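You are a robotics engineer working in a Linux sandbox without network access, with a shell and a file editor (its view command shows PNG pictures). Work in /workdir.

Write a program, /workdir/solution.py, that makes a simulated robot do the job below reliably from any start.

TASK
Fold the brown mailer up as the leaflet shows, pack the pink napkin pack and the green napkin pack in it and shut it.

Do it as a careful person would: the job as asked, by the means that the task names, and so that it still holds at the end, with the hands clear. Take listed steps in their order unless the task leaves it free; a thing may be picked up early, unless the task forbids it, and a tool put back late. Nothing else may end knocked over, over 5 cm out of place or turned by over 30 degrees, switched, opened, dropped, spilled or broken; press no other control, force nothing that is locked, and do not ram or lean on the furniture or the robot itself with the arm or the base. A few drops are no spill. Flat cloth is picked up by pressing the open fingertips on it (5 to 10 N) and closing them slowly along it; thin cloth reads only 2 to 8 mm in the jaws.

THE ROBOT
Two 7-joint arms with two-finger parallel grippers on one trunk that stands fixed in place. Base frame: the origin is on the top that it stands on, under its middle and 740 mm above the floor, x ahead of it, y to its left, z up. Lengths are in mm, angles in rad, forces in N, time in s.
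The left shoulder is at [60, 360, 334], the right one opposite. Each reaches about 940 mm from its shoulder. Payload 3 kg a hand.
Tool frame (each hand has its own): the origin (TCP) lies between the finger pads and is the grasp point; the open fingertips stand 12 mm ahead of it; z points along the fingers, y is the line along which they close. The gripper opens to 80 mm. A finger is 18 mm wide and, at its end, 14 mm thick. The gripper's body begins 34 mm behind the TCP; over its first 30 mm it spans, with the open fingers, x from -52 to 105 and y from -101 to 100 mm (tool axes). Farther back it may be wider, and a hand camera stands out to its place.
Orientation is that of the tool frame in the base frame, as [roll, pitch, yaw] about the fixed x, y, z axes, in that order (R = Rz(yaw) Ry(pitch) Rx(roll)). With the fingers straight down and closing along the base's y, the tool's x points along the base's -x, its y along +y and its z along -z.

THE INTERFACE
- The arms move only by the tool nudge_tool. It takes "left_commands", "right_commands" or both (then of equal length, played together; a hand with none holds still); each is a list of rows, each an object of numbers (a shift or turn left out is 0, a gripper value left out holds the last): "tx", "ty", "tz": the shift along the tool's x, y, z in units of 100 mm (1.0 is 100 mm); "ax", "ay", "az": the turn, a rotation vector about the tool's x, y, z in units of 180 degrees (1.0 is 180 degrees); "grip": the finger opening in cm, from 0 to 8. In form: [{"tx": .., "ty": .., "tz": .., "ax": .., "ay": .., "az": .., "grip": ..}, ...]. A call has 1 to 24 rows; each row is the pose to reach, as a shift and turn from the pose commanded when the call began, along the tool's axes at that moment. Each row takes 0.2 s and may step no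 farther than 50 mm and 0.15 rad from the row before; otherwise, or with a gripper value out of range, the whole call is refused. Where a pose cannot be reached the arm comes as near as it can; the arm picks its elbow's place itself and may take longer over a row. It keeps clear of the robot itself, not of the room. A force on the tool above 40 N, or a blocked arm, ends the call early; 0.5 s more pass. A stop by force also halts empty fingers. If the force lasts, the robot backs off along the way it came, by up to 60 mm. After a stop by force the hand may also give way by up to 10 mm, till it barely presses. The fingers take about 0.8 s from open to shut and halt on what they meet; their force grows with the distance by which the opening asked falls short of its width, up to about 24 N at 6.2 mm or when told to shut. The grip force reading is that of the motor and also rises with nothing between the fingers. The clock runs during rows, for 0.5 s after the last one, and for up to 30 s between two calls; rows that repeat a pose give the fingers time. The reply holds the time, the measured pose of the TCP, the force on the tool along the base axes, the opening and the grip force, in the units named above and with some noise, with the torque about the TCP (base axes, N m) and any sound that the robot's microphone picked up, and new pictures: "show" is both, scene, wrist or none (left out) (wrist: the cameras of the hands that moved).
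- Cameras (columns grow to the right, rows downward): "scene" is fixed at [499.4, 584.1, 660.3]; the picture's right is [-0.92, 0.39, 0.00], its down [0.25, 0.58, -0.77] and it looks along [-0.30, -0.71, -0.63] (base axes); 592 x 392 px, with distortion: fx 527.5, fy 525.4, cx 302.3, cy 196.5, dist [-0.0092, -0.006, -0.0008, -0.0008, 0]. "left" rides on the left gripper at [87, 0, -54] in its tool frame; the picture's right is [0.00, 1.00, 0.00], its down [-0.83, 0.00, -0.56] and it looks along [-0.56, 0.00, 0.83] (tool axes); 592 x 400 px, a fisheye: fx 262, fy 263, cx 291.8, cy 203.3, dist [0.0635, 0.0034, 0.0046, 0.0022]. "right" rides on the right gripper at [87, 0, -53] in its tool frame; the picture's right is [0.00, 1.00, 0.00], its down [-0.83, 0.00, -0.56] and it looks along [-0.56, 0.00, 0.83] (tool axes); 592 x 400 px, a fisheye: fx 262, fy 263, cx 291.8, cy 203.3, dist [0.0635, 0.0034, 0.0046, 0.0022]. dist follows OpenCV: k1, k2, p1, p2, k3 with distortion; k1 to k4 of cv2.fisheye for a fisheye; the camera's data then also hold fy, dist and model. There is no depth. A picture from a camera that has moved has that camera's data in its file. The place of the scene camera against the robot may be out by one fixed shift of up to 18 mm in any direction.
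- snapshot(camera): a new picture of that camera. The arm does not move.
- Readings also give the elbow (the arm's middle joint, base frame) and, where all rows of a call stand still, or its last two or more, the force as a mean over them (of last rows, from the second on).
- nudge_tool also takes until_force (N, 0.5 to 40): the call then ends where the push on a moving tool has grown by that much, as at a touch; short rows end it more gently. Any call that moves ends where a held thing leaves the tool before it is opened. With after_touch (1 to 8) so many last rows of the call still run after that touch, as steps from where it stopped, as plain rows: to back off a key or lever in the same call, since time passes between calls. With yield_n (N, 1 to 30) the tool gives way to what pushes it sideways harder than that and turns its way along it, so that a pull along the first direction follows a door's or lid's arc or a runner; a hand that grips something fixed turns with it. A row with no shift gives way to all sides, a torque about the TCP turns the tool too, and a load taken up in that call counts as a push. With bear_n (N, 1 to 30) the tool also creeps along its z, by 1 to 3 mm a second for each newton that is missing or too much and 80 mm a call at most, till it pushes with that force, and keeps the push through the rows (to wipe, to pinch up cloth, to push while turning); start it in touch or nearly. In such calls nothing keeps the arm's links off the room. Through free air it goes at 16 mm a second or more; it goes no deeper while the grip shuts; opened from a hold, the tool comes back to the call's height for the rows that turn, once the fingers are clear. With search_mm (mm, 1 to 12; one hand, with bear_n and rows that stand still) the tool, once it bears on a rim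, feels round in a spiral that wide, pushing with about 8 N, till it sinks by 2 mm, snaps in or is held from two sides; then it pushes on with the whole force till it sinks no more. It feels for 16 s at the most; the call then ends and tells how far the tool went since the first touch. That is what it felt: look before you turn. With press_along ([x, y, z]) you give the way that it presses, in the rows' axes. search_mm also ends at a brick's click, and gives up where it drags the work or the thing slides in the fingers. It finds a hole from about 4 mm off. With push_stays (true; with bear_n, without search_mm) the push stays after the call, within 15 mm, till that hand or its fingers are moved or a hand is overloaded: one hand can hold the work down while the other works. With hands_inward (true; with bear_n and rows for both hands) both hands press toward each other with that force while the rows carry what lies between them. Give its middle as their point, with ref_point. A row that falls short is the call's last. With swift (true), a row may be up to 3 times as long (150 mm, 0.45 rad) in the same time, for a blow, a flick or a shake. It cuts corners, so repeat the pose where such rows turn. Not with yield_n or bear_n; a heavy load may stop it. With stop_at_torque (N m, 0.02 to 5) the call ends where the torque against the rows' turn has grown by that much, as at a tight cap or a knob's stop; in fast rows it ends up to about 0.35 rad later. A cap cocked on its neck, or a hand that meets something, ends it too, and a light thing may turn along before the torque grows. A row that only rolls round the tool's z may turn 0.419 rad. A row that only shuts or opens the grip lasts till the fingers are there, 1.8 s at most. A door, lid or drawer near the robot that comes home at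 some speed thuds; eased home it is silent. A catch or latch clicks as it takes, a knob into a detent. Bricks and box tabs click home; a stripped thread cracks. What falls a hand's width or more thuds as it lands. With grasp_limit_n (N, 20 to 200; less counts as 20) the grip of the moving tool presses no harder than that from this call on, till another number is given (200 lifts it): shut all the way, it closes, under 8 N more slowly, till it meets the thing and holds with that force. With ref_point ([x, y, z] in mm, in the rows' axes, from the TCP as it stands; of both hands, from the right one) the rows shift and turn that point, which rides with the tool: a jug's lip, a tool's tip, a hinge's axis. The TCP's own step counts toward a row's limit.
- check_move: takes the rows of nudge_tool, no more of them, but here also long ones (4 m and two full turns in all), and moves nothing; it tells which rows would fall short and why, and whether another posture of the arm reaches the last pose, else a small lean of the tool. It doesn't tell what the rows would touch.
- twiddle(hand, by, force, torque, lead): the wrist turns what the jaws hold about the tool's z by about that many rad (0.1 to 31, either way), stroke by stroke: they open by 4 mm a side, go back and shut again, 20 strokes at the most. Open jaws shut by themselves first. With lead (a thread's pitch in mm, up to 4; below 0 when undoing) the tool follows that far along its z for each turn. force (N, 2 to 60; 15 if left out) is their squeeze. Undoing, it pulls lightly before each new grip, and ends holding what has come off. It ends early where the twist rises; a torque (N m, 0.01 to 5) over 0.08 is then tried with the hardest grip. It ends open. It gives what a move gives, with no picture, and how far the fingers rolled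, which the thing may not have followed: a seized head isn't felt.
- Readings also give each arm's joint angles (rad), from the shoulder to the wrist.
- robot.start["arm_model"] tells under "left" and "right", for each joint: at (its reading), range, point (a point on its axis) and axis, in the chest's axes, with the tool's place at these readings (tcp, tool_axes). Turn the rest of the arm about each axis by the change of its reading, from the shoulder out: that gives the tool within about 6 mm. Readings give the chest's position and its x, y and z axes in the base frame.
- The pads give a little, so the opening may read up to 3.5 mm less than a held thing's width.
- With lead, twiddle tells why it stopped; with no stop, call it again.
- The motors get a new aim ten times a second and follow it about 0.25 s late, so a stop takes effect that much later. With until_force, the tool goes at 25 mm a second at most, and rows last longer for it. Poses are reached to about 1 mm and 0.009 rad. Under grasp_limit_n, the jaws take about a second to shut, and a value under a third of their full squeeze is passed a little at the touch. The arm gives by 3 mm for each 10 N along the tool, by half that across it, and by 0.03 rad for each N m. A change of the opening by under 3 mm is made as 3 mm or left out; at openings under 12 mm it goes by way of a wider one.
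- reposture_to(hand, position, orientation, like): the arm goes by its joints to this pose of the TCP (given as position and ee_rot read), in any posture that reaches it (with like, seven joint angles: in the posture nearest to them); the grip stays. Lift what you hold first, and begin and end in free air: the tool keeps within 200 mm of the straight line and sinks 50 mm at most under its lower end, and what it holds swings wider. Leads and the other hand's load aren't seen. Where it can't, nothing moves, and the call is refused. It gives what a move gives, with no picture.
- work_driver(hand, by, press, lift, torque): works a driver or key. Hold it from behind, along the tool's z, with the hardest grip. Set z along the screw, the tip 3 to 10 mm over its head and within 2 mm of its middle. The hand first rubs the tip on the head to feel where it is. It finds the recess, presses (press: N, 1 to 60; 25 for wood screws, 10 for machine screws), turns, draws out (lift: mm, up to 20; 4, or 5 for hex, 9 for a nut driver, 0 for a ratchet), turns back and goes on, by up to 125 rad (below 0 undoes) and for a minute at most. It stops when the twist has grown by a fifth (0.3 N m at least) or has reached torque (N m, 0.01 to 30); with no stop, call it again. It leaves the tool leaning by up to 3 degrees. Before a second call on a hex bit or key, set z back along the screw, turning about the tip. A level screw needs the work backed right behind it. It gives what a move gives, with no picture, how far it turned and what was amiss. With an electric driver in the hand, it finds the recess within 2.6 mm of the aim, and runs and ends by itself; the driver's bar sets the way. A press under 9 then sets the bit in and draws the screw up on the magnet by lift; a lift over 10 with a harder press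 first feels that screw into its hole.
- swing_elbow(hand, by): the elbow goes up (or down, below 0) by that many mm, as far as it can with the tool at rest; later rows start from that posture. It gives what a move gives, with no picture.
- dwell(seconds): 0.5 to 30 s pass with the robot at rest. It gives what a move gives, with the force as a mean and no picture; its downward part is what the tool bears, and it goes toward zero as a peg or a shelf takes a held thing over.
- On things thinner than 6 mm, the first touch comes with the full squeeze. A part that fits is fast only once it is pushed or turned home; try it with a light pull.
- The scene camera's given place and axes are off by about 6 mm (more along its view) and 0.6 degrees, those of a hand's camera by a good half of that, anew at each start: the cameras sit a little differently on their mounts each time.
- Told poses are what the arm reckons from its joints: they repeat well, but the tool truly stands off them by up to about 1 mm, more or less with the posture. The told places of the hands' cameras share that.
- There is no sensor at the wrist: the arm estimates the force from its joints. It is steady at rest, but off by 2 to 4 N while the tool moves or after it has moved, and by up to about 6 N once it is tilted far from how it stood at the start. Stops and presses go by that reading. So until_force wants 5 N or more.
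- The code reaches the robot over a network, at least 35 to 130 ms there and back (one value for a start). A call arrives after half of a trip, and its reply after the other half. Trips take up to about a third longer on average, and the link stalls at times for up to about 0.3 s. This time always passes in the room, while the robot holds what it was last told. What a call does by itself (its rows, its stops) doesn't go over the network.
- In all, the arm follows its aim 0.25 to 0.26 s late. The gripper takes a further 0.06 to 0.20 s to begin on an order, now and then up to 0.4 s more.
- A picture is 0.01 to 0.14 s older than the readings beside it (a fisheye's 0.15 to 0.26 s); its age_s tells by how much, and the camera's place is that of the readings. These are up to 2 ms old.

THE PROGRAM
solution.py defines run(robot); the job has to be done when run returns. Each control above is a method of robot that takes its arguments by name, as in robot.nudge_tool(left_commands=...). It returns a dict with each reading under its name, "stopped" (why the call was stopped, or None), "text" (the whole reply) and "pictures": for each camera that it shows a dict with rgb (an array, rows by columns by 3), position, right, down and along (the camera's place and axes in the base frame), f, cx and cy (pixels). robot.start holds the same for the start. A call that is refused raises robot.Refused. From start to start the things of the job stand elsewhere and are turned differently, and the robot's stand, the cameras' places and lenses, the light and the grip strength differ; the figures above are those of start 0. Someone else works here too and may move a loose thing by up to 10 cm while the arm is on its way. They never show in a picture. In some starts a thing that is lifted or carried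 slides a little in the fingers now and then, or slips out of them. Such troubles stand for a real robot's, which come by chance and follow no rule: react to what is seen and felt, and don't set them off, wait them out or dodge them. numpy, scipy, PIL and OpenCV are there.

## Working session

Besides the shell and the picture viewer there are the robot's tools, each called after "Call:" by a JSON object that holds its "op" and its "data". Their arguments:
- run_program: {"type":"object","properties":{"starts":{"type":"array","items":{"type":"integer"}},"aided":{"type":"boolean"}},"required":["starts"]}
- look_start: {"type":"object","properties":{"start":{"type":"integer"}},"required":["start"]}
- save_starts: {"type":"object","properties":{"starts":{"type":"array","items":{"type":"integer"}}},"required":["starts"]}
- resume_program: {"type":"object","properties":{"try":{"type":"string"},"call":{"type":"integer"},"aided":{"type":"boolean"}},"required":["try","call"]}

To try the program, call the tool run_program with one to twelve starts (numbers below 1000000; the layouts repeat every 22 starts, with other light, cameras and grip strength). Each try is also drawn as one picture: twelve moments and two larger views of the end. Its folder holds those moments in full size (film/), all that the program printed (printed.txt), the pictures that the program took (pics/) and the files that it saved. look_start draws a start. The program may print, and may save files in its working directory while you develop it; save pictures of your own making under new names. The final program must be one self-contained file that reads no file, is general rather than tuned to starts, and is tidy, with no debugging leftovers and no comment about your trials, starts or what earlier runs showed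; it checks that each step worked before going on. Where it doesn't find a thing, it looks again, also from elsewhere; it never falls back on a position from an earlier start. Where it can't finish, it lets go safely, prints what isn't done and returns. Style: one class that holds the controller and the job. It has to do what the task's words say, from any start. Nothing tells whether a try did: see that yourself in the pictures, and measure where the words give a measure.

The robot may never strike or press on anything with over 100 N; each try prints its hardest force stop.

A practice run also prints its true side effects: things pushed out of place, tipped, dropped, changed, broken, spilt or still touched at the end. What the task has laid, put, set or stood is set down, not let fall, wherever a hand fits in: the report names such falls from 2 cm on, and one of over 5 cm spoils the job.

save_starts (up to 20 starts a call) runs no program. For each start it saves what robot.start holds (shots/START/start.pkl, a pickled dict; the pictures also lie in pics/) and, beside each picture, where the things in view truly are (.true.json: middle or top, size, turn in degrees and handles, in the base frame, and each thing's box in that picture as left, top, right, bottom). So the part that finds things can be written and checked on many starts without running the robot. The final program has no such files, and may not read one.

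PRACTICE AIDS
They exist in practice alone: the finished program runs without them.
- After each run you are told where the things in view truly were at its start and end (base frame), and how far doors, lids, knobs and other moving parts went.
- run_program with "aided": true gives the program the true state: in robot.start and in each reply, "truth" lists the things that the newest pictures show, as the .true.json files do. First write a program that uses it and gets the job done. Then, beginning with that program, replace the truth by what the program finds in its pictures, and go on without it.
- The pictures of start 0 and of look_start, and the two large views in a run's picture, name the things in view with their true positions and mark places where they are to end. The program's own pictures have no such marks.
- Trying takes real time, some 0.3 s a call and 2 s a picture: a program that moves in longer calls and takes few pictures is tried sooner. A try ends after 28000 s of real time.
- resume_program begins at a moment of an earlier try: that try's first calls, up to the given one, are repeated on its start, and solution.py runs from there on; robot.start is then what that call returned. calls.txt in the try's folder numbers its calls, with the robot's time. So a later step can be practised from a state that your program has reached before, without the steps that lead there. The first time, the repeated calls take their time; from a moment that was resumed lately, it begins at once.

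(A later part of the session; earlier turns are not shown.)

```bash
cd /workdir/dev; cat parts/4_see.py
```

```text
    # ---------------------------------------------------------------- seeing

    def shoot(self, hand):
        self.wait(0.5)
        return self.develop(hand, self.call("snapshot", camera=hand)["pictures"][hand])

    def develop(self, hand, picture):
        """A picture with its camera's pose and with the kind of each pixel, told by its colour."""
        frame = np.eye(4)
        frame[:3] = np.column_stack([picture[key] for key in ("right", "down", "along", "position")])
        rgb = picture["rgb"].astype(np.float32)
        shot = {**picture, "hand": hand, "frame": frame, "rgb": rgb}
        smooth = cv2.GaussianBlur(rgb, (0, 0), 0.8) + 2
        tint = np.log(smooth[..., [0, 2]] / smooth[..., [1]])
        if hand not in self.table_tints:
            near = self.sample(tint, self.project(shot, grid(range(0, 280, 10), range(-700, 701, 10), [0])))
            blueness = near[:, 1] - near[:, 0]
            self.table_tints[hand] = np.median(near[blueness > np.percentile(blueness, 90) - 0.1], 0)
        tint -= self.table_tints[hand]
        shot["kind"] = np.argmin([np.linalg.norm(tint - own, axis=-1) for own in TINTS], 0).astype(np.uint8) + 1
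        shot["kind"][smooth.max(-1) < 30] = UNSEEN
        return shot

    def project(self, shot, points, mount=None):
        """The pixels at which a hand's fisheye camera shows points (..., 3)."""
        frame = shot["frame"] @ (self.mounts[shot["hand"]] if mount is None else mount)
        local = (points - frame[:3, 3]) @ frame[:3, :3]
        off = np.hypot(local[..., 0], local[..., 1]) + 1e-9
        angle = np.arctan2(off, local[..., 2])
        scale = angle * np.polyval([*shot["dist"][3::-1], 1], angle ** 2) / off
        return local[..., :2] * scale[..., None] * (shot["f"], shot["fy"]) + (shot["cx"], shot["cy"])

    @staticmethod
    def sample(image, pixels):
        """An image's values at pixels (..., 2): blended if they are floats, and 0 outside of it."""
        order = int(image.dtype.kind == "f")
        layers = [map_coordinates(layer, np.moveaxis(pixels[..., ::-1], -1, 0), order=order)
                  for layer in np.moveaxis(np.atleast_3d(image), -1, 0)]
        return np.stack(layers, -1) if image.ndim == 3 else layers[0]

    @staticmethod
    def rings(outline, thickness):
        """Points round the lower and the upper face of a flat thing."""
        corners = np.array([*outline, outline[0]], float)
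        way = np.append(0, np.linalg.norm(np.diff(corners, axis=0), axis=1).cumsum())
        steps = np.sort(np.append(way[:-1], np.linspace(0, way[-1], 65 - len(way))[:-1] + 1))
        ring = [np.interp(steps, way, values) for values in corners.T]
        return np.array([np.column_stack([*ring, np.full(len(steps), z)]) for z in (0, thickness)])

    def mailer_rings(self, place, angles):
        frames = self.panel_frames(angles)
        return carry(lying(place) @ np.array([[frames[name]] for name in PANELS]), self.blank_rings)

    @staticmethod
    def silhouette(shot, rings):
        """The pixels that flat things (n, 2 faces, k, 2) cover."""
        mask = np.zeros(shot["kind"].shape, np.uint8)
        for faces in np.round(np.clip(rings, -2000, 2000) * 16).astype(np.int32):
            for face in (*faces, np.vstack([faces[0, :1], faces[1]])):
                cv2.fillPoly(mask, [face], 1, shift=4)
        return mask

    def edge_matches(self, shot, rings, kinds, reach):
        """Which points of the rings lie on the silhouette's edge, where it is seen, and its normals."""
        inner, outer = kinds
        along = np.roll(rings, -1, -2) - np.roll(rings, 1, -2)
        normals = unit(along[..., ::-1] * (1, -1) + 1e-9)
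        normals *= np.sign((normals * (rings - rings.mean(-2, keepdims=True))).sum((-1, -2), keepdims=True))
        points, normals = rings.reshape(-1, 2), normals.reshape(-1, 2)
        mask = self.silhouette(shot, rings)
        index = np.flatnonzero(self.sample(mask, points + 1.3 * normals) + self.sample(mask, points + 4 * normals) == 0)
        steps = np.arange(-reach - 2, reach + 2.1, 0.5)
        kind = self.sample(shot["kind"], points[index, None] + steps[:, None] * normals[index, None])
        edges = np.isin(kind[:, :-8], inner) & np.isin(kind[:, 8:], outer)
        nearest = np.where(edges, np.abs(steps[4:-4]), 99).argmin(1)
        edges &= np.abs(np.arange(edges.shape[1]) - nearest[:, None]) < 8
        seen = edges.sum(1) > 1
        index, edges = index[seen], edges[seen]
        points, normals = points[index], normals[index]
        points = points + normals * (edges @ steps[4:-4] / edges.sum(1))[:, None]
        colours = self.sample(shot["rgb"], points[:, None] + np.linspace(-2, 2, 9)[:, None] * normals[:, None])
        change = colours[:, :1] - colours[:, -1:]
        change -= change.mean(-1, keepdims=True)
        share = ((colours - colours[:, -1:]) * change).sum(-1) / ((change ** 2).sum(-1) + 1e-6)
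        return index, points + normals * (np.clip(share, 0, 1).sum(1, keepdims=True) / 2 - 2.25), normals

    def fit(self, shots, kinds, drawn, guess, spread, reaches=(12, 6, 3)):
        """The values, near guess, for which the silhouette drawn(values, shot) meets the edges seen."""
        def misfit(values):
            errors = [((drawn(values, shot).reshape(-1, 2)[index] - points) * normals).sum(-1) + FRINGE
                      for shot, (index, points, normals) in zip(shots, matches)]
            return np.concatenate([*errors, 2 * (values - guess) / spread])

        values = guess = np.array(guess, float)
        for reach in reaches:
            matches = [self.edge_matches(shot, drawn(values, shot), kinds, reach) for shot in shots]
            values = least_squares(misfit, values, loss="cauchy", f_scale=reach / 4, x_scale=spread, max_nfev=6).x
        self.debug = (matches, misfit(values), values)
        return values

    def mismatch(self, shot, rings, kinds):
        """The share of a silhouette in which the picture belies it."""
        mask = self.silhouette(shot, self.project(shot, rings))
        inner, outer = (np.isin(shot["kind"], kind) for kind in kinds)
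        blobs = cv2.connectedComponents(inner.astype(np.uint8))[1]
        inner &= np.isin(blobs, blobs[inner & (mask > 0)])
        disc = np.ones((5, 5), np.uint8)
        wrong = (outer & (cv2.erode(mask, disc) > 0)) | (inner & (cv2.dilate(mask, disc) == 0))
        return (wrong.sum() + 1) / (inner[mask > 0].sum() + 1)

    def search_mailer(self, shots, middle, angles):
        """The place near middle at which the mailer's silhouette covers the card seen best."""
        def best_of(places):
            at = carry(lying(places), points)
            return places[np.argmax(sum(self.sample(image, self.project(shot, at)).sum(1)
                                        for image, shot in zip(worth, shots)))]

        points = np.vstack(list(self.outlines(angles, 70).values()))
        worth = [cv2.blur(cv2.dilate((shot["kind"] == BROWN) - np.isin(shot["kind"], ROOM).astype(np.float32),
                                     np.ones((7, 7))), (9, 9)) for shot in shots]
        wide, narrow = range(-260, 261, 20), range(-15, 16, 5)
        places = [best_of(best_of(grid(wide, wide, [yaw]) + (*middle, 0)) + grid(narrow, narrow, (-4, 0, 4)))
                  for yaw in range(-180, 180, 12)]
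        return min(places, key=lambda place: sum(
            self.mismatch(shot, self.mailer_rings(place, angles), (BROWN, ROOM)) for shot in shots))

    def calibrate(self, shots):
        """Find the flat blank, and how the cameras sit on the hands."""
        def mount(values, hand):
            own = values[3:].reshape(2, 6)[HANDS.index(hand)]
            return pose(own[:3], own[3:])

        flat = self.mailer_rings((0, 0, 0), self.angles)
        values = self.fit(
            shots, (BROWN, ROOM), lambda values, shot: self.project(
                shot, carry(lying(values[:3]), flat), mount(values, shot["hand"])),
            [*self.place] + [0] * 12, [50, 50, 20] + [4, 4, 4, 0.4, 0.4, 0.4] * 2, (12, 6, 3, 3))
        self.place, self.mounts = values[:3], {hand: mount(values, hand) for hand in HANDS}

    def map_table(self, shots):
        """Find the table's edges, and what else stands on it."""
        def seen_as(*kinds):
            return np.isin(views, kinds).any(0)

        def opened(mask, size):
            return cv2.morphologyEx(mask.astype(np.uint8), cv2.MORPH_OPEN, np.ones((size // CELL | 1,) * 2, np.uint8))

        views = np.array([self.sample(shot["kind"], self.project(shot, MAP)) for shot in shots])
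        count, blobs, stats, _ = cv2.connectedComponentsWithStats(opened(seen_as(TABLE) & ~seen_as(FLOOR), 14))
        top = np.isin(blobs, [blob for blob in range(1, count) if stats[blob, cv2.CC_STAT_AREA] * CELL ** 2 > 12000])
        if not top.any():
            raise Setback("the table is not to be seen")
        corners = cv2.boxPoints(cv2.minAreaRect(MAP[top][:, :2].astype(np.float32))).astype(float)
        normals = unit(corners + np.roll(corners, 1, 0) - 2 * corners.mean(0))
        self.table = np.column_stack([normals, (normals * corners).sum(1)])
        flat = carry(np.linalg.inv(lying(self.place)), MAP)[..., :2]
        blank = np.zeros((600, 600), np.uint8)
        for *_, outline in PANELS.values():
            cv2.fillPoly(blank, [np.int32(outline) + 300], 1)
        known = seen_as(TABLE, PINK, GREEN) | (self.sample(blank, flat + 300) > 0)
        known |= (self.box_gap(MAP[:, :, None], 0, POST + ARM_FEET) < 15) | (self.on_table(MAP) < 0)
        unknown = opened(~known, 70)
        self.clutter = CELL * (cv2.distanceTransform(1 - unknown, cv2.DIST_L2, 5).clip(0, 999)
                               - cv2.distanceTransform(unknown, cv2.DIST_L2, 5))

    def match_mailer(self, shots):
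        """Fit the mailer's place and folds to pictures; gives how badly they match."""
        def badness(place, angles):
            return np.mean([self.mismatch(shot, self.mailer_rings(place, angles), (BROWN, ROOM)) for shot in shots])

        def refined(place, angles):
            names = [name for name in PANELS if abs(angles[name]) > 3 or name in moved]
            values = self.fit(shots, (BROWN, ROOM), lambda values, shot: self.project(shot, self.mailer_rings(
                values[:3], {**angles, **dict(zip(names, values[3:]))})),
                [*place] + [angles[name] for name in names], [30, 30, 10] + [8 if name in moved else 2 for name in names])
            place, angles = values[:3], {**angles, **dict(zip(names, values[3:]))}
            return badness(place, angles), place, angles

        def refolded(place, angles):
            for name in moved * 2:
                angles = min(({**angles, name: angle} for angle in (angles[name], *range(0, 100, 12))),
                             key=lambda trial: badness(place, trial) + abs(trial[name] - self.angles[name]) / 3e4)
            return refined(place, angles)

        moved = [name for name in PANELS if abs(self.angles[name] - self.seen_angles[name]) > 0.01]
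        found = [refined(self.place, self.angles)]
        if found[0][0] > GOOD_MATCH:
            found.append(refolded(*found[0][1:]))
        for angles in [self.angles] + [self.seen_angles] * bool(moved):
            if min(entry[0] for entry in found) > GOOD_MATCH:
                found.append(refined(self.search_mailer(shots, self.place[:2], angles), angles))
                found.append(refolded(*found[-1][1:]))
        return min(found, key=lambda entry: entry[0])

    def pack_rings(self, frame):
        return carry(frame, self.rings(grid((-1, 1), (-1, 1))[[0, 1, 3, 2]] * PACK[:2] / 2, PACK[2]))[None]

    def match_pack(self, shots, colour):
        """The place of a pack that lies flat in the pictures, or None."""
        kind = PINK + COLOURS.index(colour)
        cells = MAP[::2, ::2] + (0, 0, 12)
        found = []
        for shot in shots:
            mask = (self.sample(shot["kind"], self.project(shot, cells)) == kind) & (self.on_table(cells) > -30)
            mask = cv2.morphologyEx(mask.astype(np.uint8), cv2.MORPH_CLOSE, np.ones((5, 5), np.uint8))
            for contour in cv2.findContours(mask, cv2.RETR_EXTERNAL, cv2.CHAIN_APPROX_SIMPLE)[0]:
                middle, size, yaw = cv2.minAreaRect(cells[contour[:, 0, 1], contour[:, 0, 0], :2].astype(np.float32))
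                odd = np.abs(np.sort(size)[::-1] - PACK[:2]).sum()
                if odd < 45:
                    found.append((odd, [*middle, yaw + 90 * (size[0] < size[1])], shot))
        if not found:
            return None
        _, place, shot = min(found, key=lambda entry: entry[0])
        return self.fit([shot], ((kind, WHITE), (*ROOM, BROWN)), lambda values, shot: self.project(
            shot, self.pack_rings(lying(values))), place, (10, 10, 10), (8, 4, 3))

    def match_load(self, hand, held):
        """How the pack sits in the hand; held is how it was taken."""
        def slid(values):
            return pose((values[0], 0, values[1]), (0, values[2], 0)) @ held

        shot = self.shoot(hand)
        kinds = (PINK + COLOURS.index(self.carried), WHITE), (*ROOM, BROWN)
        tcp = self.measured(hand)
        guess = min(grid(range(-18, 19, 6), (0, 6), range(-12, 37, 8)), key=lambda values: np.abs(values).sum() / 2e3
                    + self.mismatch(shot, self.pack_rings(tcp @ slid(values)), (kinds[0][0], kinds[1])))
        return slid(self.fit([shot], kinds, lambda values, shot: self.project(
            shot, self.pack_rings(tcp @ slid(values))), guess, (5, 3, 5)))

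    # ---------------------------------------------------------------- looking

    def view(self, target, bearings, tilt, away, frame=EYE, hands=HANDS):
        """A picture of a point, from the first of these bearings that an arm reaches with ease."""
        ways = [self.view_stroke(target, bearing, tilt, away) for bearing in bearings]
        return self.shoot(self.alone(ways, frame, hands)[0])

    def tour(self, *stops):
        """Pictures of the whole table from both hands; each stop is written for the right hand."""
        return [self.view((x, y * sign), [bearing * sign + turn for turn in (0, -20, 20)], tilt, away, hands=[hand])
                for hand, sign in SIDES.items() for (x, y), bearing, tilt, away in stops]

    def survey(self):
        for hand in HANDS:
            self.rise(hand, max(0, TALLEST + 72 - self.aim[hand][2, 3]))
        self.rest(*HANDS)
        for _ in range(3):
            shots = self.tour(*OVERVIEWS, ((190, 0), -50, 30, 520), ((190, 0), 50, 30, 520))
            close = shots[1:4] + shots[5:]
            self.place = self.search_mailer(close[1::2], (150, 0), self.angles)
            self.calibrate(close)
            rings = self.mailer_rings(self.place, self.angles)
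            if max(self.mismatch(shot, rings, (BROWN, ROOM)) for shot in close) < FAIR_MATCH:
                break
        else:
            raise Setback("the flat mailer is not to be seen")
        self.map_table(shots)
        for colour in COLOURS:
            self.packs[colour] = self.match_pack(shots, colour)
            if self.packs[colour] is None:
                del self.packs[colour]
                self.find_pack(colour)

    def find_mailer(self):
        """Look where the mailer lies now, and how far its creases have folded."""
        frame, shots = lying(self.place), []
        target, tilt = ((0, 30), 30) if self.angles["back wall"] > 10 else ((0, 60), 20)
        for turn in (0, -50, 50):
            shots.append(self.view(target, np.add((-90, -70, -110, -50, -130, -20, -160), turn), tilt, 470, frame))
            if self.angles["tuck"] > 10:
                shots.append(self.view((0, 10), (-10, -170, 20, 160, -35, -145), 45, 480, frame))
            badness, place, angles = self.match_mailer(shots)
            if badness < (FAIR_MATCH if turn else GOOD_MATCH):
                self.place, self.angles, self.seen_angles = place, angles, dict(angles)
                return
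            shots = shots[-2:]
        raise Setback("the mailer does not look as it should")

    def find_pack(self, colour, near=None):
        """Look for a pack near a point first, then all over the table, and note where it lies."""
        looks = [lambda: self.tour(*OVERVIEWS), lambda: self.tour(((190, -300), 20, 25, 500), ((190, 0), 0, 25, 500))]
        if near is not None:
            looks.insert(0, lambda: [self.view(near, range(-180, 180, 45), 15, 400)])
        for look in looks:
            try:
                place = self.match_pack(look(), colour)
            except Setback:
                continue
            if place is not None:
                return self.note_pack(colour, place)
        raise Setback(f"the {colour} pack is not to be seen")

    def note_pack(self, colour, place):
        own = carry(np.linalg.inv(lying(self.place)), np.array([(*place[:2], 0)]))[0, :2]
        self.packs.pop(colour, None)
        if self.rolled() == 2 and (np.abs(own) < (75, 45)).all():
            self.packed[colour] = own
        else:
            self.packs[colour] = place

    def glance(self, hand):
        """Make sure that the mailer still lies where it was seen."""
        shot = self.shoot(hand)
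        rings = self.mailer_rings((0, 0, 0), self.angles)
        place = self.fit([shot], (BROWN, ROOM), lambda values, shot: self.project(shot, carry(lying(values), rings)),
                         self.place, (8, 8, 3), (24, 12, 6))
        before, after = (self.mismatch(shot, carry(lying(at), rings), (BROWN, ROOM)) for at in (self.place, place))
        self.debug = (place, before, after)
        moved = before > 3 * FAIR_MATCH or (before > after + GOOD_MATCH and effort(place, self.place) > 8)
        if moved and not (self.doubted is not None and effort(self.doubted, self.place) < 5):
            self.doubted = self.place
            raise Setback("the mailer is not where it was")
```

```bash
cd /workdir/dev; cat parts/5_strokes.py
```

```text
    # ---------------------------------------------------------------- strokes

    @staticmethod
    def view_stroke(target, bearing, tilt, away):
        """Look at a point from so far away, from that bearing and so far off the vertical."""
        toward, (cos, sin) = cos_sin(bearing), cos_sin(tilt)
        aim = tipped((0, 0, 0), tilt - 26, toward)
        lens = np.array([*(target + away * sin * np.array(toward)), away * cos])
        return [[(pose(lens - carry(aim, LENS[None])[0]) @ aim, 80)]]

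    @staticmethod
    def drag_stroke(start, way, camera):
        """Draw the flat blank along by two fingertips that lean the way they go."""
        down = [(tipped((*start, 4), 20 * camera, camera * unit(way)), 60)]
        end = shifted(down, *way)
        return [shifted(down, z=90), shifted(down, z=8), down, end, shifted(end, z=90)]

    @staticmethod
    def wall_stroke(hinge, out, length, angles, camera):
        """Get a pad under a wall where it juts over the table's edge, and push the wall up."""
        def behind(angle):
            lean = np.interp(angle, (30, 90), (45, 26))
            cos, sin = cos_sin(angle)
            down_cos, down_sin = cos_sin(max(angle, 90 - lean))
            depth = np.interp(angle, (0, 60), (14, 12 + length / 20))
            corner = hinge + np.multiply(out, length * cos - depth * down_cos + 1.5 * sin)
            return jaws((*corner, 1.5 + length * sin - depth * down_sin - 1.5 * cos), lean, out, camera, 27), 54

        under, *push = [behind(angle) for angle in np.arange(angles[1], angles[0] - 1, -6)[::-1]]
        back = [behind(angle) for angle in np.linspace(angles[1], SET * angles[1] - 8, 6)[1:]]
        aside = np.multiply(out, 40)
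        return [shifted([under], *aside, 90), shifted([under], *aside) + [under], push, back + shifted(back, *aside, 55)]

    @staticmethod
    def overfold_stroke(camera):
        """Push the lid over and press the back wall on, against its ears, so that it rests upright."""
        def behind(angle, radius, lean=26):
            cos, sin = cos_sin(angle)
            return jaws((0, 59 + radius * cos + 1.5 * sin, 1.5 + radius * sin - 1.5 * cos), lean, (0, 1), camera, -14), 0

        arc = [behind(angle, 205) for angle in range(56, 137, 10)] + [behind(134, 48, 18)]
        press = [behind(angle, 48, 18) for angle in range(137, 159, 3)]
        return [shifted(arc[:1], z=60), arc[:1], arc + press, press[::-3] + arc[::-1] + shifted(arc[:1], z=60)]

    @staticmethod
    def press_stroke(x, y, camera):
        """Press the blank on the table with the open fingertips."""
        down = [(tipped((x, y, -4), 0, camera), 80)]
        return [shifted(down, z=100), shifted(down, z=15), shifted(down, z=8), down]

    @staticmethod
    def wall_hold(x, lean, camera=-1):
        """Take the front wall from above."""
        hold = [(tipped((x, -59, 27 + lean / 3), -camera * lean, (camera, 0)), 0)]
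        down = shifted(hold, y=-21, z=42, gap=72) + shifted(hold, y=-21, gap=72)
        return [shifted(hold, y=-40, z=75, gap=72), down, shifted(hold, y=-8, gap=34) + shifted(hold, gap=18) + hold, shifted(hold, z=-4)]

    @staticmethod
    def front_ear_stroke():
        def behind(angle):
            cos, sin = cos_sin(angle)
            off = 1.5 + 14 * abs(sin) + 8.75 * abs(cos)
            return tipped((94.8 + 36 * cos + off * sin, -59 + 36 * sin - off * cos, 32), 0, (0, -1)), 0

        start, back = [behind(-22)], [behind(angle) for angle in (130, 110, 90, 62)]
        return [shifted(start, z=55), start, [behind(angle) for angle in range(0, 151, 15)], back + shifted(back, z=55)]

    @staticmethod
    def swing_stroke(hinge, height, widest, lean, gap):
        """Fold a flap at the side of the lid or the back wall forward, turning the hand with it."""
        def behind(angle, radius=39):
            cos, sin = cos_sin(angle)
            turned_cos, turned_sin = cos_sin(np.clip(angle, 0, 90))
            out, back = np.array([turned_cos, -turned_sin, 0]), np.array([turned_sin, turned_cos, 0])
            touch = np.array([hinge + radius * cos + 1.5 * sin, 62 - radius * sin + 1.5 * cos, height])
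            corner = 8 * np.clip((angle - 90) / 15, 0, 1)
            return tipped(touch + (14 + gap / 2) * back + corner * out, np.interp(angle, (45, 90), (27, lean)), out[:2]), gap

        start, back = shifted([behind(-25)], y=13), [behind(angle) for angle in (125, 105, 85, 62)]
        return [shifted(start, x=25, z=45), start, [behind(angle) for angle in np.linspace(-25, widest, 13)],
                back + shifted(back, x=20, y=-20, z=50)]

    @staticmethod
    def roll_stroke(y=-2):
        """Raise the side flap, fold it over the ears and pinch its tabs into their slots."""
        def finger(x, z, lean, gap=0):
            """The outer corner of the leading finger."""
            return jaws((x, y, z), lean, (1, 0), 1, -14 - gap / 2), gap

        def flap(angle, lean):
            cos, sin = cos_sin(angle)
            radius = max(116 - angle / 5, 106)
            return finger(98.2 + radius * cos, 1.3 + radius * sin, lean)

        def over(angle, radius, lean, gap):
            cos, sin = cos_sin(angle)
            return finger(95 + radius * cos + 1.5 * sin, 63 + radius * sin - 1.5 * cos, lean, gap)

        def pinch(gap, lean, z, ask=None):
            """The outer pad lies on the outer wall; below z = 18 the palm presses on the wall top."""
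            point = (99.9 + 18 * max(0, -cos_sin(lean)[1]), y, z)
            return jaws(point, lean, (1, 0), 1, gap / 2), gap if ask is None else ask

        under = [flap(22, 30)]
        lift = [flap(angle, lean) for angle, lean in ((30, 30), (40, 30), (50, 28), (60, 24), (70, 18), (80, 12), (90, 6))]
        fold = [over(*step) for step in ((105, 42, 0, 0), (120, 42, 0, 0), (135, 42, 0, 0), (150, 48, 0, 20),
                                         (165, 48, 0, 45), (178, 48, 0, 70))]
        down = [(jaws((x, y, z), 0, (1, 0), 1), gap) for x, z, gap in ((92, 45, 70), (92, 32, 70), (94.7, 26, 50))]
        squeeze = [pinch(gap, lean, 24) for gap, lean in ((30, -8), (23, -8), (18, 0))]
        flatten = [pinch(18, 0, 11)] * 10 + [pinch(18, 0, 16.5)]
        seat = [pinch(9.5, 0, 16.5, 7)] * 7 + [pinch(9.5, 0, 10, 7)] * 24
        lock = flatten + seat + [pinch(12, 0, 10)] * 6 + [pinch(16, 0, 10)] * 8
        loose = [pinch(16, 0, 22), (pinch(16, 0, 24)[0], 44)]
        return [shifted(under, x=25, z=60), shifted(under, x=25) + under, lift, fold, down, squeeze, lock, loose,
                shifted(loose, z=70)]

    @staticmethod
    def lid_point(lid, tuck=0, reach=0):
        """The middle of the card so far past the tuck's crease, as y and z."""
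        (lid_cos, lid_sin), (cos, sin) = cos_sin(lid), cos_sin(lid + tuck)
        return np.array([59 - LID * lid_sin - reach * sin, 60.2 + LID * lid_cos + reach * cos])

    def kink_stroke(self, camera):
        """Take the tuck between the pads and bend it forward."""
        def held(lid, tuck, gap=0):
            return jaws((50, *self.lid_point(lid, tuck, 24)), lid + tuck, (0, -1), camera), gap

        lid = self.angles["lid"]
        start = [held(lid, -lid, 60)]
        kink = [held(-16 * share, 48 * share) for share in (0.25, 0.5, 0.75, 1)]
        back = [held(4, 26), held(1, 27, 50)]
        return [shifted(start, z=60), start, shifted(start, gap=20) + shifted(start, gap=0), kink,
                back + shifted(back, y=-20, z=60)]

    def tuck_stroke(self, camera):
        """Fold the kinked tuck under the palm."""
        def palmed(lid, tuck, short=0):
            """The tuck's edge lies on the palm, well ahead of its middle."""
            ahead = np.interp(tuck, (30, 70), (14, 30))
            aim = jaws((0, *self.lid_point(lid, tuck, TUCK)), max(0, lid + tuck - 90), (0, -1), camera, ahead)
            return aim @ pose((0, 0, 46 - short)), 80

        lid, tuck = self.angles["lid"], self.angles["tuck"]
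        start = [palmed(lid, tuck, 8)]
        fold = [palmed(np.interp(angle, (tuck, 55), (lid, 9)), angle) for angle in np.linspace(tuck, 116, 9)]
        back = [palmed(7, 88), palmed(4, 66)]
        return [shifted(start, z=60), start, fold, back + shifted(back, z=70)]

    def lid_stroke(self, camera):
        """Pinch tuck and lid together, carry them round till the tuck is in, and press the lid down."""
        def on_tuck(lid, tuck, reach, gap, lean=0):
            touch = self.lid_point(lid, tuck, reach) + 1.5 * np.array(cos_sin(lid + tuck))
            return jaws((0, *touch), lean, (0, -1), camera, gap / 2), gap

        def on_lid(lid, back, gap, lean=0):
            touch = self.lid_point(lid) + back * np.array(cos_sin(lid - 90)) + 1.5 * np.array(cos_sin(lid))
            return jaws((0, *touch), lean, (0, -1), camera, -gap / 2), gap

        def pinched(lid, lean, tuck=128, reach=33):
            """The pose and the gap, and how far from the crease the rear fingertip lies on the lid."""
            (lid_cos, lid_sin), (cos, sin) = cos_sin(lid - lean), cos_sin(lid + tuck - lean)
            back = (-reach * cos - 1.5 * (sin - lid_sin)) / lid_cos
            aim, gap = on_lid(lid, back, reach * sin + back * lid_sin + 1.5 * (lid_cos - cos), lean)
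            return (aim, gap - 2), back

        lid, tuck = self.angles["lid"], self.angles["tuck"]
        start = [on_tuck(lid, tuck, 30, 70)]
        mount = [on_tuck(2, 88, 33, 60), on_tuck(3, 105, 33, 44), on_tuck(5, 118, 33, 33), pinched(8, 0)[0]]
        ride = [pinched(lid, np.clip(lid - 30, 0, 34))[0] for lid in range(12, 73, 3)]
        back = pinched(72, 34)[1]
        loose = [on_lid(73, back, gap, lean) for gap, lean in zip(np.linspace(ride[-1][1] + 4, 70, 12), np.linspace(31, 0, 12))]
        shut = [on_lid(lid, back, 70) for lid in range(75, 93, 2)]
        return [shifted(start, z=50), start, mount, ride, loose, shut, shifted(shut, z=80)]

    @staticmethod
    def pick_stroke(end, lean, offset, skew):
        """Take a pack by its long sides, so far off its middle; a skewed pack turns into line."""
        down = [(tipped((offset * end, 0, 4 + abs(lean) / 7), lean, np.multiply(end, cos_sin(skew))), 80)]
        return [shifted(down, z=90), shifted(down, z=24), down]

    @staticmethod
    def stow_stroke(x, rear=74.5, low=4, height=21):
        """Bring a pack that reaches so far behind and below the fingertips in along the back wall."""
        down = [(tipped((x, 57.5 - rear, height), 0, (0, -1)), 0)]
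        over = shifted(down, z=67 + low - height)
        snug = shifted(down, y=8)
        loose = shifted(snug, y=-1, gap=60)
        return [shifted(over, y=-40, z=45), shifted(over, y=-20) + over, down, snug, loose,
                shifted(loose, z=50) + shifted(loose, y=-40, z=95)]
```

```bash
cd /workdir/dev; cat parts/6_job.py
```

```text
    # ---------------------------------------------------------------- placing the mailer

    def places(self, step, turns):
        """Places all over the table, and how far each is from where the mailer lies."""
        places = grid(range(-40, 700, step), range(-600, 601, step * 4 // 3), turns) + (0, 0, self.place[2])
        places = np.vstack([self.place, places[self.on_table(places) > 10]])
        return places, effort(places, self.place)

    def haul_holds(self):
        return [(hand, self.wall_hold(x, 0, camera)) for hand in HANDS for x in (-42, 42) for camera in (-1, 1)]

    def handiness(self, places):
        """The clearance with which a hand can take hold of the front wall at these places."""
        frames = lying(places)[:, None]
        return np.max([self.solo_sweep(hand, frames @ [hold[0][0][0], hold[2][-1][0]], frames)[0]
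                       for hand, hold in self.haul_holds()], (0, 2))

    def stations(self, tasks, turns):
        """Clearances, places and tasks, best first: roomy for the arms, and near to where the mailer lies."""
        checks = ((1500, lambda task, places: self.room(places) + 10),
                  (300, lambda task, places: self.plan(lying(places), self.sketch(task))[0]),
                  (40, lambda task, places: self.plan(lying(places), task)[0]),
                  (10, lambda task, places: self.handiness(places) + 5))
        places, way = self.places(15, turns)
        cost = (way + self.remoteness(places)) / 100 + 5 * (way > 0)
        gaps = np.minimum([self.jut(lying(places), task) for task in tasks], AMPLE)
        passed = np.zeros(gaps.shape, int)
        passed[:, 0] = 2
        haste = 1.0  # the longer the search, the more it favours what is nearly checked
        while gaps.max() > 0:
            haste += 0.06
            score = np.where(gaps > 0, gaps - cost + haste * passed, -999)
            which, index = np.unravel_index(score.argmax(), score.shape)
            if passed[which, index] == len(checks):
                yield gaps[which, index], places[index], tasks[which]
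                gaps[which, effort(places, places[index]) < 35] = 0
                continue
            count, check = checks[passed[which, index]]
            chunk = np.flatnonzero((passed[which] == passed[which, index]) & (gaps[which] > 0))
            chunk = chunk[np.argsort(-score[which, chunk])[:count]]
            gaps[which, chunk] = np.minimum(gaps[which, chunk], check(tasks[which], places[chunk]))
            passed[which, chunk] += 1

    def haul_plan(self, start, goal):
        """The best way to slide the mailer from start to goal by its front wall, with one grip."""
        share = np.linspace(0, 1, 17)[:, None]
        routes = []
        turn = wrap(goal[2] - start[2])
        for swing in {turn, turn - 360 * np.sign(turn) * (abs(turn) > 110)}:
            straight = start + share * np.append(goal[:2] - start[:2], swing)
            routes += [straight + np.sin(np.pi * share) ** 0.7 * (*bow, 0)
                       for bow in grid((0, -50, 50, 110, 170), (0, -90, 90, -180, 180))]
        routes = np.array(routes)
        room = self.room(routes)
        room = (room - np.minimum(room[:, [0, -1]].min(1, keepdims=True) - 15, 0)).min(1) + 5
        length = np.linalg.norm(np.diff(routes, axis=1), axis=-1).sum(1)
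        keep = np.argsort(length / 60 - np.minimum(room, AMPLE))[:16]
        keep = keep[room[keep] > 0]
        frames, best = lying(routes[keep]), (-999,)
        for hand, hold in self.haul_holds() * bool(len(keep)):
            above, held = hold[0][0][0], hold[2][-1][0]
            paths = np.concatenate([frames[:, :1] @ above, frames @ held, frames[:, -1:] @ above], 1)
            least, first, _ = self.solo_sweep(hand, paths, frames[:, [0, *range(len(share)), -1]])
            gap = np.minimum(least, np.minimum(room[keep, None], AMPLE) + AMPLE / 2)
            score = gap - length[keep, None] / 60 - np.abs(SWIVELS)
            route, swivel = np.unravel_index(score.argmax(), score.shape)
            if gap[route, swivel] > 0 and score[route, swivel] > best[0]:
                best = (score[route, swivel], hand, hold, first[route, swivel], routes[keep[route]])
        return best[1:]

    def hauls(self, goal):
        """One haul that brings the mailer to goal, or two; none if there is no such way."""
        direct = self.haul_plan(self.place, goal)
        if direct:
            return [direct]
        places, way = self.places(45, range(-180, 180, 45))
        places = places[np.argsort(np.maximum(way, effort(places, goal)) + self.remoteness(places) / 2)[:300]]
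        places = places[self.room(places) > AMPLE / 2][:60]
        for midway in places[self.handiness(places) > AMPLE][:20:2] if len(places) else ():
            first = self.haul_plan(self.place, midway)
            second = first and self.haul_plan(midway, goal)
            if second:
                return [first, second]
        return []

    def check_wall(self, hand):
        self.grip(hand, 0)
        if not 0.6 < self.opening(hand) < 12:
            raise Setback("the card is not between the fingers")

    def take_hold(self, hand, hold, joints):
        above, down, close = hold[:3]
        self.travel(hand, joints)
        self.glance(hand)
        self.move(hand, above + down, step=25)
        self.move(hand, close, step=2)
        if close[-1][1] == 0:
            self.check_wall(hand)

    def leave_hold(self, hand, hold):
        above, down, close = hold[:3]
        self.move(hand, shifted(close, z=1, gap=close[0][1]) + close[:1] + down[1:], step=3)
        self.move(hand, down[:1] + above, step=20)

    def haul(self, goal):
        """Slide the mailer to goal by its front wall, if there is a way."""
        hauls = self.hauls(goal)
        for hand, hold, joints, route in hauls:
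            self.rest(OTHER[hand])
            self.take_hold(hand, hold, joints)
            self.move(hand, [(frame @ hold[2][-1][0], 0) for frame in lying(route)], step=16, turn=4.5, frame=EYE)
            self.place = route[-1]
            self.leave_hold(hand, hold)
        return bool(hauls)

    def drag(self, shift):
        """Slide the flat blank by about this shift; the fingertips slip for up to half of their way.

        They judder, and may be stopped, where an arm stretches out on its way, so the other arm is preferred.
        """
        frame, length = lying(self.place), np.linalg.norm(shift)
        way = frame[:2, :2].T @ unit(shift) * min(1.5 * length + 5, 140)
        starts = grid((0, -40, 40), (0, 50, 110), [0]) - (*0.3 * way, 0)
        starts = starts[self.on_table(carry(frame, starts + (*way, 0))) > 25]
        hands = [hand for hand in HANDS if unit(self.place[:2] - SHOULDER[:2] * (1, SIDES[hand])) @ unit(shift) < 0.6]
        hand, (above, near, down, end, away) = self.alone(
            [self.drag_stroke(start[:2], way, camera) for start in starts for camera in (-1, 1)], hands=hands or HANDS)
        self.glance(hand)
        self.move(hand, above + near, step=25)
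        self.move(hand, down, step=1.5)
        eased = (self.measured(hand) - self.aim[hand])[2, 3] - 1.5
        self.place = self.place + (*(0.6 * frame[:2, :2] @ way), 0)
        with suppress(Setback):
            self.move(hand, shifted(down, z=eased) + shifted(end, z=eased), step=8)
        self.rise(hand, 90)
        return True

    def prepare(self, tasks):
        """Bring the mailer to where one of the tasks can be done; gives that task and the choices for it."""
        flat, wanted = self.angles["front wall"] < 68, AMPLE / 2
        for _ in range(12 if flat else 4):
            gap, choices, task = max(((*self.plan(lying(self.place)[None], task), task) for task in tasks),
                                     key=lambda plan: plan[0][0])
            if gap[0] > wanted:
                return task, choices
            for gap, place, task in itertools.islice(self.stations(tasks, [0] if flat else range(-180, 180, 15)), 6):
                wanted = min(AMPLE / 2, gap / 3)
                if np.array_equal(place, self.place):
                    return task, self.plan(lying(place)[None], task)[1]
                if self.drag((place - self.place)[:2]) if flat else self.haul(place):
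                    break
            else:
                break
            self.find_mailer()
        raise Setback("there is no place where the arms can do the next step")

    @contextmanager
    def steadied(self, tasks):
        """While one hand holds the mailer, gives the other hand, its side, and its strokes with their postures."""
        task, ((hold, joints), *works) = self.prepare(tasks)
        holder = OTHER[task.hand]
        self.rest(task.hand)
        self.take_hold(holder, hold, joints)
        self.move(holder, hold[3], step=2)
        yield task.hand, task.side, works
        self.rest(task.hand)
        self.leave_hold(holder, hold)

    # ---------------------------------------------------------------- folding

    def alone(self, ways, frame=None, hands=HANDS, **angles):
        """Take the hand that suits a stroke best to its start; gives the hand and the way."""
        mailer = EYE if self.place is None else lying(self.place)
        change = EYE if frame is None else np.linalg.inv(mailer) @ frame
        ways = [[[(change @ aim, gap) for aim, gap in leg] for leg in way] for way in ways]
        now, self.angles = self.angles, {**self.angles, **angles}
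        plans = [(*self.plan(mailer[None], Task(hand, [ways])), hand) for hand in hands]
        self.angles = now
        gap, choices, hand = max(plans, key=lambda plan: plan[0][0] - 5 * self.resting(plan[2]))
        if gap[0] < 0:
            raise Setback("no arm reaches the place")
        self.rest(OTHER[hand])
        self.travel(hand, choices[1][1])
        return hand, choices[1][0]

    def unfolded(self, name, least):
        """The sides on which a panel is not yet folded so far."""
        return [side for side in SIDES if self.angles[f"{side} {name}"] < least]

    def fold(self, hand, work, angles, step):
        """Push a panel past its place and hold it there, so that it springs back to these angles."""
        (above, start, push, away), joints = work
        self.travel(hand, joints)
        self.move(hand, above + start, step=15)
        self.angles.update(angles)
        self.move(hand, push, step=step, turn=6)
        self.wait(4)
        self.move(hand, away, step=18)

    def raise_front(self):
        strokes = [[self.wall_stroke((68, -59), (0, -1), 58.5, (-13, 143), -1)]]
        holds = [self.press_stroke(-95, 20, (0, camera)) for camera in (1, -1)]
        with self.steadied(self.tasks(SIDES, strokes, holds, [(68, -117, -JUT), (-95, 20, 30)])) as (hand, _, works):
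            self.fold(hand, *works, {"front wall": 82}, 10)

    def raise_back(self):
        strokes = [[self.wall_stroke((-45, 59), (0, 1), 225, (-10, 140), camera) for camera in (1, -1)],
                   [self.overfold_stroke(camera) for camera in (1, -1)]]
        holds = [self.press_stroke(-195, 0, (-1, 0))]
        points = [(-45, 275, -JUT), (-195, -47, 3), (-195, 47, 3), (0, 59, 5)]
        with self.steadied(self.tasks(SIDES, strokes, holds, points)) as (hand, _, works):
            for work in works:
                self.fold(hand, work, {"back wall": 84, "lid": 5, "left back ear": -20, "right back ear": -20}, 10)

    def fold_ear(self):
        name, ways, holds = "front ear", [self.front_ear_stroke()], [self.wall_hold(-70, 22)]
        if not self.unfolded(name, EAR_SET):
            name, ways = "back ear", [self.swing_stroke(94.8, 28, 150, 27, gap) for gap in (80, 30)]
            holds += [self.wall_hold(-70, 0), self.wall_hold(-70, 35, 1)]
        with self.steadied(self.tasks(self.unfolded(name, EAR_SET), [ways], holds, BACKED)) as (hand, side, works):
            self.fold(hand, *works, {f"{side} {name}": 88}, 8)

    def fold_side(self):
        """Lift a side flap off the table or, if one is lifted, roll it."""
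        holds = [self.wall_hold(-70, *hold) for hold in ((22, -1), (11, -1), (0, 1), (22, 1))]
        sides = self.unfolded("outer wall", 80)
        lifted = [side for side in sides if side not in self.unfolded("outer wall", 28)]
        if lifted:
            with self.steadied(self.tasks(lifted, [[self.roll_stroke()]], holds, BACKED + [(98, -8, 5)])) as (hand, side, works):
                return self.roll(hand, side, *works[0])
        strokes = [[self.wall_stroke((98.2, -8), (1, 0), 121, (-8, 70), 1)]]
        with self.steadied(self.tasks(sides, strokes, holds, BACKED + [(98, -8, 5), (210, -8, -JUT)])) as (hand, side, works):
            self.fold(hand, *works, {f"{side} outer wall": 40}, 10)

    def roll(self, hand, side, stroke, joints):
        above, under, lift, fold, down, squeeze, lock, loose, away = stroke
        self.travel(hand, joints)
        self.move(hand, above + under, step=12)
        self.angles.update({f"{side} {name}": 90 for name in SIDE_PANELS if name != "wing"})
        self.angles.update({"front wall": 89, "back wall": 89})
        self.move(hand, lift, step=9)
        self.move(hand, fold, step=5)
        self.move(hand, down, step=4)
        heard = self.move(hand, squeeze, step=1.2, turn=2)
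        for _ in range(3):
            heard += self.move(hand, lock, step=1.6)
            if heard.count("click") >= 2:
                break
        self.move(hand, loose, step=5)
        self.move(hand, away, step=20)

    def fold_wing(self):
        ways = [self.swing_stroke(86, 112, 156, 10, gap) for gap in (80, 60)]
        holds = [self.wall_hold(*hold) for hold in LID_HOLDS]
        with self.steadied(self.tasks(self.unfolded("wing", WING_SET), [ways], holds, INLAND)) as (hand, side, works):
            self.fold(hand, *works, {f"{side} wing": 92}, 8)

    def kink_tuck(self):
        ways = [self.kink_stroke(camera) for camera in (1, -1)]
        holds = [self.wall_hold(*hold) for hold in LID_HOLDS]
        with self.steadied(self.tasks(SIDES, [ways], holds, INLAND)) as (hand, _, [(stroke, joints)]):
            above, down, hold, kink, away = stroke
            self.travel(hand, joints)
            self.move(hand, above + down, step=15)
            self.move(hand, hold, step=2)
            self.check_wall(hand)
            self.angles.update(tuck=22, lid=1.5)
            self.move(hand, kink, step=5, turn=3)
            self.wait(4)
            self.move(hand, away, step=5, turn=4)

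    def fold_tuck(self):
        ways = [self.tuck_stroke(camera) for camera in (1, -1)]
        hand, (above, start, fold, away) = self.alone(ways, tuck=100)
        self.glance(hand)
        self.move(hand, above + start, step=10)
        self.angles.update(tuck=62, lid=2)
        self.move(hand, fold[:4], step=3, turn=4)
        self.move(hand, fold[4:], step=4, turn=4)
        self.wait(4)
        self.move(hand, away, step=10, turn=6)

    def shut_lid(self):
        """Carry the lid round, unless it is nearly shut already, and press it home."""
        ways = [self.lid_stroke(camera) for camera in (1, -1)]
        if self.angles["lid"] > 65:
            ways = [[way[-1], way[-2][:1], [], [], [], *way[-2:]] for way in ways]
        hand, (above, start, mount, ride, loose, shut, away) = self.alone(ways, lid=90, tuck=90)
        self.glance(hand)
        self.move(hand, above + start, step=8)
        self.angles.update(lid=90, tuck=89)
        self.move(hand, mount, step=4)
        self.move(hand, ride, step=4, turn=2)
        self.move(hand, loose + shut, step=3)
        self.wait(4)
        self.shut = (self.measured(hand) - self.aim[hand])[2, 3] < 4
        self.move(hand, away, step=10)

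    # ---------------------------------------------------------------- packing

    def pick(self, hand, colour, stroke, joints):
        """Take up a pack; gives its pose in the tool's frame."""
        above, near, down = stroke
        self.rest(OTHER[hand])
        self.travel(hand, joints)
        self.move(hand, above, frame=lying(self.packs[colour]))
        planned, place = self.packs[colour], self.match_pack([self.shoot(hand)], colour)
        if place is None:
            raise Setback(f"the {colour} pack is not where it was")
        place[2] = planned[2] + wrap(2 * (place[2] - planned[2])) / 2
        self.packs[colour], frame = place, lying(place)
        if (np.abs(place - planned) > (15, 15, 12)).any():
            raise Setback(f"the {colour} pack has been moved")
        self.move(hand, above + near, step=20, frame=frame)
        self.move(hand, down, step=5, frame=frame, until_force=15)
        self.grip(hand, 0)
        self.carried, self.grasp = colour, (hand, stroke)
        self.check_load(hand)
        self.move(hand, shifted(down, z=90, gap=0), step=15, frame=frame, laden=True)
        self.check_load(hand)
        return np.linalg.inv(down[0][0])

    def check_load(self, hand):
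        if abs(self.opening(hand) - PACK[1]) > 9:
            raise Setback(f"the {self.carried} pack is not in the hand")

    def remoteness(self, places):
        """How far places lie from the stretch of the table where the mailer is folded."""
        return np.linalg.norm(places[..., :2] - (self.table[self.table[:, 0].argmax(), 2] - 100, 0), axis=-1)

    def parking(self, hand, colour, stroke):
        """The worth of the best free spot for a pack, the spot, and the first posture there."""
        spots = grid(range(120, 640, 20), range(-760, 761, 20), [0])
        mailer = carry(lying(self.place), np.vstack(list(self.outlines(self.angles).values()))) * (1, 1, 0)
        reach = np.linalg.norm(spots - self.as_right(hand, pose(SHOULDER))[:3, 3], axis=1)
        spots = spots[np.min([
            reach - 300, 760 - reach, self.on_table(spots) - 48, self.clutter_gap(spots[:, None], 75),
            self.box_gap(spots[:, None], 85, self.pack_boxes(colour) + ARM_FEET + POST),
            np.linalg.norm(spots[:, None] - mailer, axis=-1).min(1) - 110], 0) > 0]
        worth = np.minimum(self.remoteness(spots), 540) - np.linalg.norm(spots[:, :2] - self.packs[colour][:2], axis=1) / 20
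        for index in np.argsort(-worth)[::2]:
            places = spots[index] + grid([0], [0], range(0, 360, 30))
            least, first, _ = self.solo_sweep(hand, lying(places)[:, None] @ self.landmarks(stroke),
                                              np.tile(lying(self.place), (len(places), 1, 1, 1)))
            inside = self.on_table(carry(lying(places), self.pack_rings(EYE)[0, 0])).min(1, keepdims=True)
            least = np.minimum(least, inside + 10)
            score = np.minimum(least, 1.5 * AMPLE) - 2 * np.abs(SWIVELS) - 2 * np.abs(first[..., 6] + 0.8)
            best = np.unravel_index(score.argmax(), score.shape)
            if least[best] > AMPLE:
                return worth[index], places[best[0]], first[best]
        return -999, None, None

    def park_plan(self, colour, least=-99):
        """The best way to take a pack to a spot that is worth so much at least, or None."""
        plans = [(-999, None)]
        for hand in HANDS:
            ease, stroke, joints = self.grasp_plan(hand, colour, GRASPS)
            if stroke:
                worth, *spot = self.parking(hand, colour, stroke)
                plans += [(worth + 3 * ease, (hand, stroke, joints, spot))] * bool(worth > least)
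        return max(plans, key=lambda plan: plan[0])[1]

    def aside(self, colour):
        """Whether a pack lies as far out of the mailer's way as it needs to, or as it can."""
        remoteness = self.remoteness(self.packs[colour])
        return remoteness > 440 or not self.park_plan(colour, remoteness + 40)

    def set_down(self, hand, stroke, spot, joints):
        above, near, down = stroke
        self.travel(hand, joints)
        self.check_load(hand)
        self.move(hand, shifted(above, gap=0) + shifted(near, gap=0), step=15, frame=lying(spot), laden=True)
        self.move(hand, shifted(down, z=1, gap=0), step=5, frame=lying(spot))
        self.packs[self.carried], self.carried = spot, None
        self.move(hand, shifted(down, z=1.5) * 5, frame=lying(spot))
        self.move(hand, above, step=20, frame=lying(spot))

    def park(self, colour):
        """Lay a pack out of the mailer's way, where it is easy to take up again."""
        plan = self.park_plan(colour)
        if not plan:
            raise Setback(f"no arm can take up the {colour} pack")
        hand, stroke, joints, spot = plan
        self.pick(hand, colour, stroke, joints)
        self.set_down(hand, stroke, *spot)
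        place = self.match_pack([self.shoot(hand)], colour)
        if place is None:
            raise Setback(f"the {colour} pack does not lie where it was laid")
        self.packs[colour] = place

    def stow(self, colour):
        """Lay a pack in the mailer, beside the other one."""
        grasps = {hand: self.grasp_plan(hand, colour, GRASPS[:1]) for hand in HANDS}
        easiest = max(grasp[0] for grasp in grasps.values())
        if easiest == -999:
            return self.park(colour)
        other = next(iter(self.packed.values()), (-30, 0))
        x, height = -30 * np.sign(other[0]), 21 + 3 * (abs(other[0]) < 23)
        (hand, *_), (_, (_, joints)) = self.prepare([Task(hand, [[self.stow_stroke(x)]], (), INLAND)
                                                     for hand in HANDS if grasps[hand][0] > easiest - 12])
        held = self.pick(hand, colour, *grasps[hand][1:])
        self.travel(hand, joints)
        self.check_load(hand)
        corners = self.pack_rings(self.match_load(hand, held))
        above, over, down, snug, loose, away = self.stow_stroke(x, -corners[..., 0].min(), corners[..., 2].max() - 12, height)
        self.glance(hand)
        self.move(hand, above + over, step=8, laden=True)
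        self.move(hand, down, step=5, until_force=15)
        self.move(hand, snug, step=2)
        self.packs[colour], self.carried = self.place.copy(), None
        self.move(hand, loose * 4)
        self.move(hand, away, step=15)
        self.find_pack(colour, self.place[:2])

    # ---------------------------------------------------------------- the job

    def rolled(self):
        return sum(self.angles[f"{side} outer wall"] > 80 for side in SIDES)

    def let_go(self):
        """Free both hands and take them up and away."""
        for hand in HANDS:
            try:
                if self.carried and hand == self.grasp[0] and abs(self.opening(hand) - PACK[1]) < 9:
                    stroke = self.grasp[1]
                    self.rise(hand, max(0, 120 - self.aim[hand][2, 3]))
                    self.set_down(hand, stroke, *self.parking(hand, self.carried, stroke)[1:])
                elif self.aim[hand][2, 3] < 240:
                    back = [(self.aim[hand] @ pose((0, 0, -1)), min(80, self.opening(hand) + 24))]
                    self.move(hand, back * 4 + [(back[0][0] @ pose((0, 0, -45)), None)], step=10, frame=EYE)
                    self.rise(hand, np.clip(170 - self.aim[hand][2, 3], 20, 100))
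            except (Setback, self.robot.Refused) as setback:
                print(f"While letting go: {setback}.")
        self.carried = None

    def until(self, done, what, action, colour=None, attempts=4):
        """Repeat an action until the pictures show that it has worked."""
        for _ in range(attempts):
            if done():
                return
            try:
                action(colour) if colour else action()
            except (Setback, self.robot.Refused) as setback:
                print(f"Setback ({what}): {setback}.")
                near = min((self.aim[hand][:3, 3] for hand in HANDS), key=lambda point: point[2] + 999 * (point[2] > 335))[:2]
                self.let_go()
                if colour:
                    self.find_pack(colour, near)
            else:
                if colour and not self.rolled():
                    continue
            self.find_mailer()
        if not done():
            raise Setback(f"{what} did not work")

    def run(self):
        def folded(name, least):
            return lambda: min(angle for panel, angle in self.angles.items() if panel.endswith(name)) > least

        self.survey()
        for colour in sorted(self.packs, key=lambda colour: -self.remoteness(self.packs[colour])):
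            self.until(lambda: self.aside(colour), f"laying the {colour} pack aside", self.park, colour)
        self.until(folded("front wall", 68), "raising the front wall", self.raise_front)
        self.until(folded("back wall", 62), "raising the back wall", self.raise_back)
        self.until(folded("ear", EAR_SET), "folding the ears", self.fold_ear, attempts=9)
        self.until(folded("outer wall", 80), "rolling the side walls", self.fold_side, attempts=9)
        for colour in COLOURS:
            self.until(lambda: colour in self.packed, f"packing the {colour} pack", self.stow, colour, 6)
        self.until(folded("wing", WING_SET), "folding the lid's wings", self.fold_wing, attempts=5)
        self.until(folded("tuck", 14), "creasing the tuck", self.kink_tuck)
        self.until(folded("tuck", 50), "folding the tuck", self.fold_tuck)
        self.until(lambda: self.shut and folded("lid", 85)(), "shutting the lid", self.shut_lid)
        self.rest(*HANDS)
```

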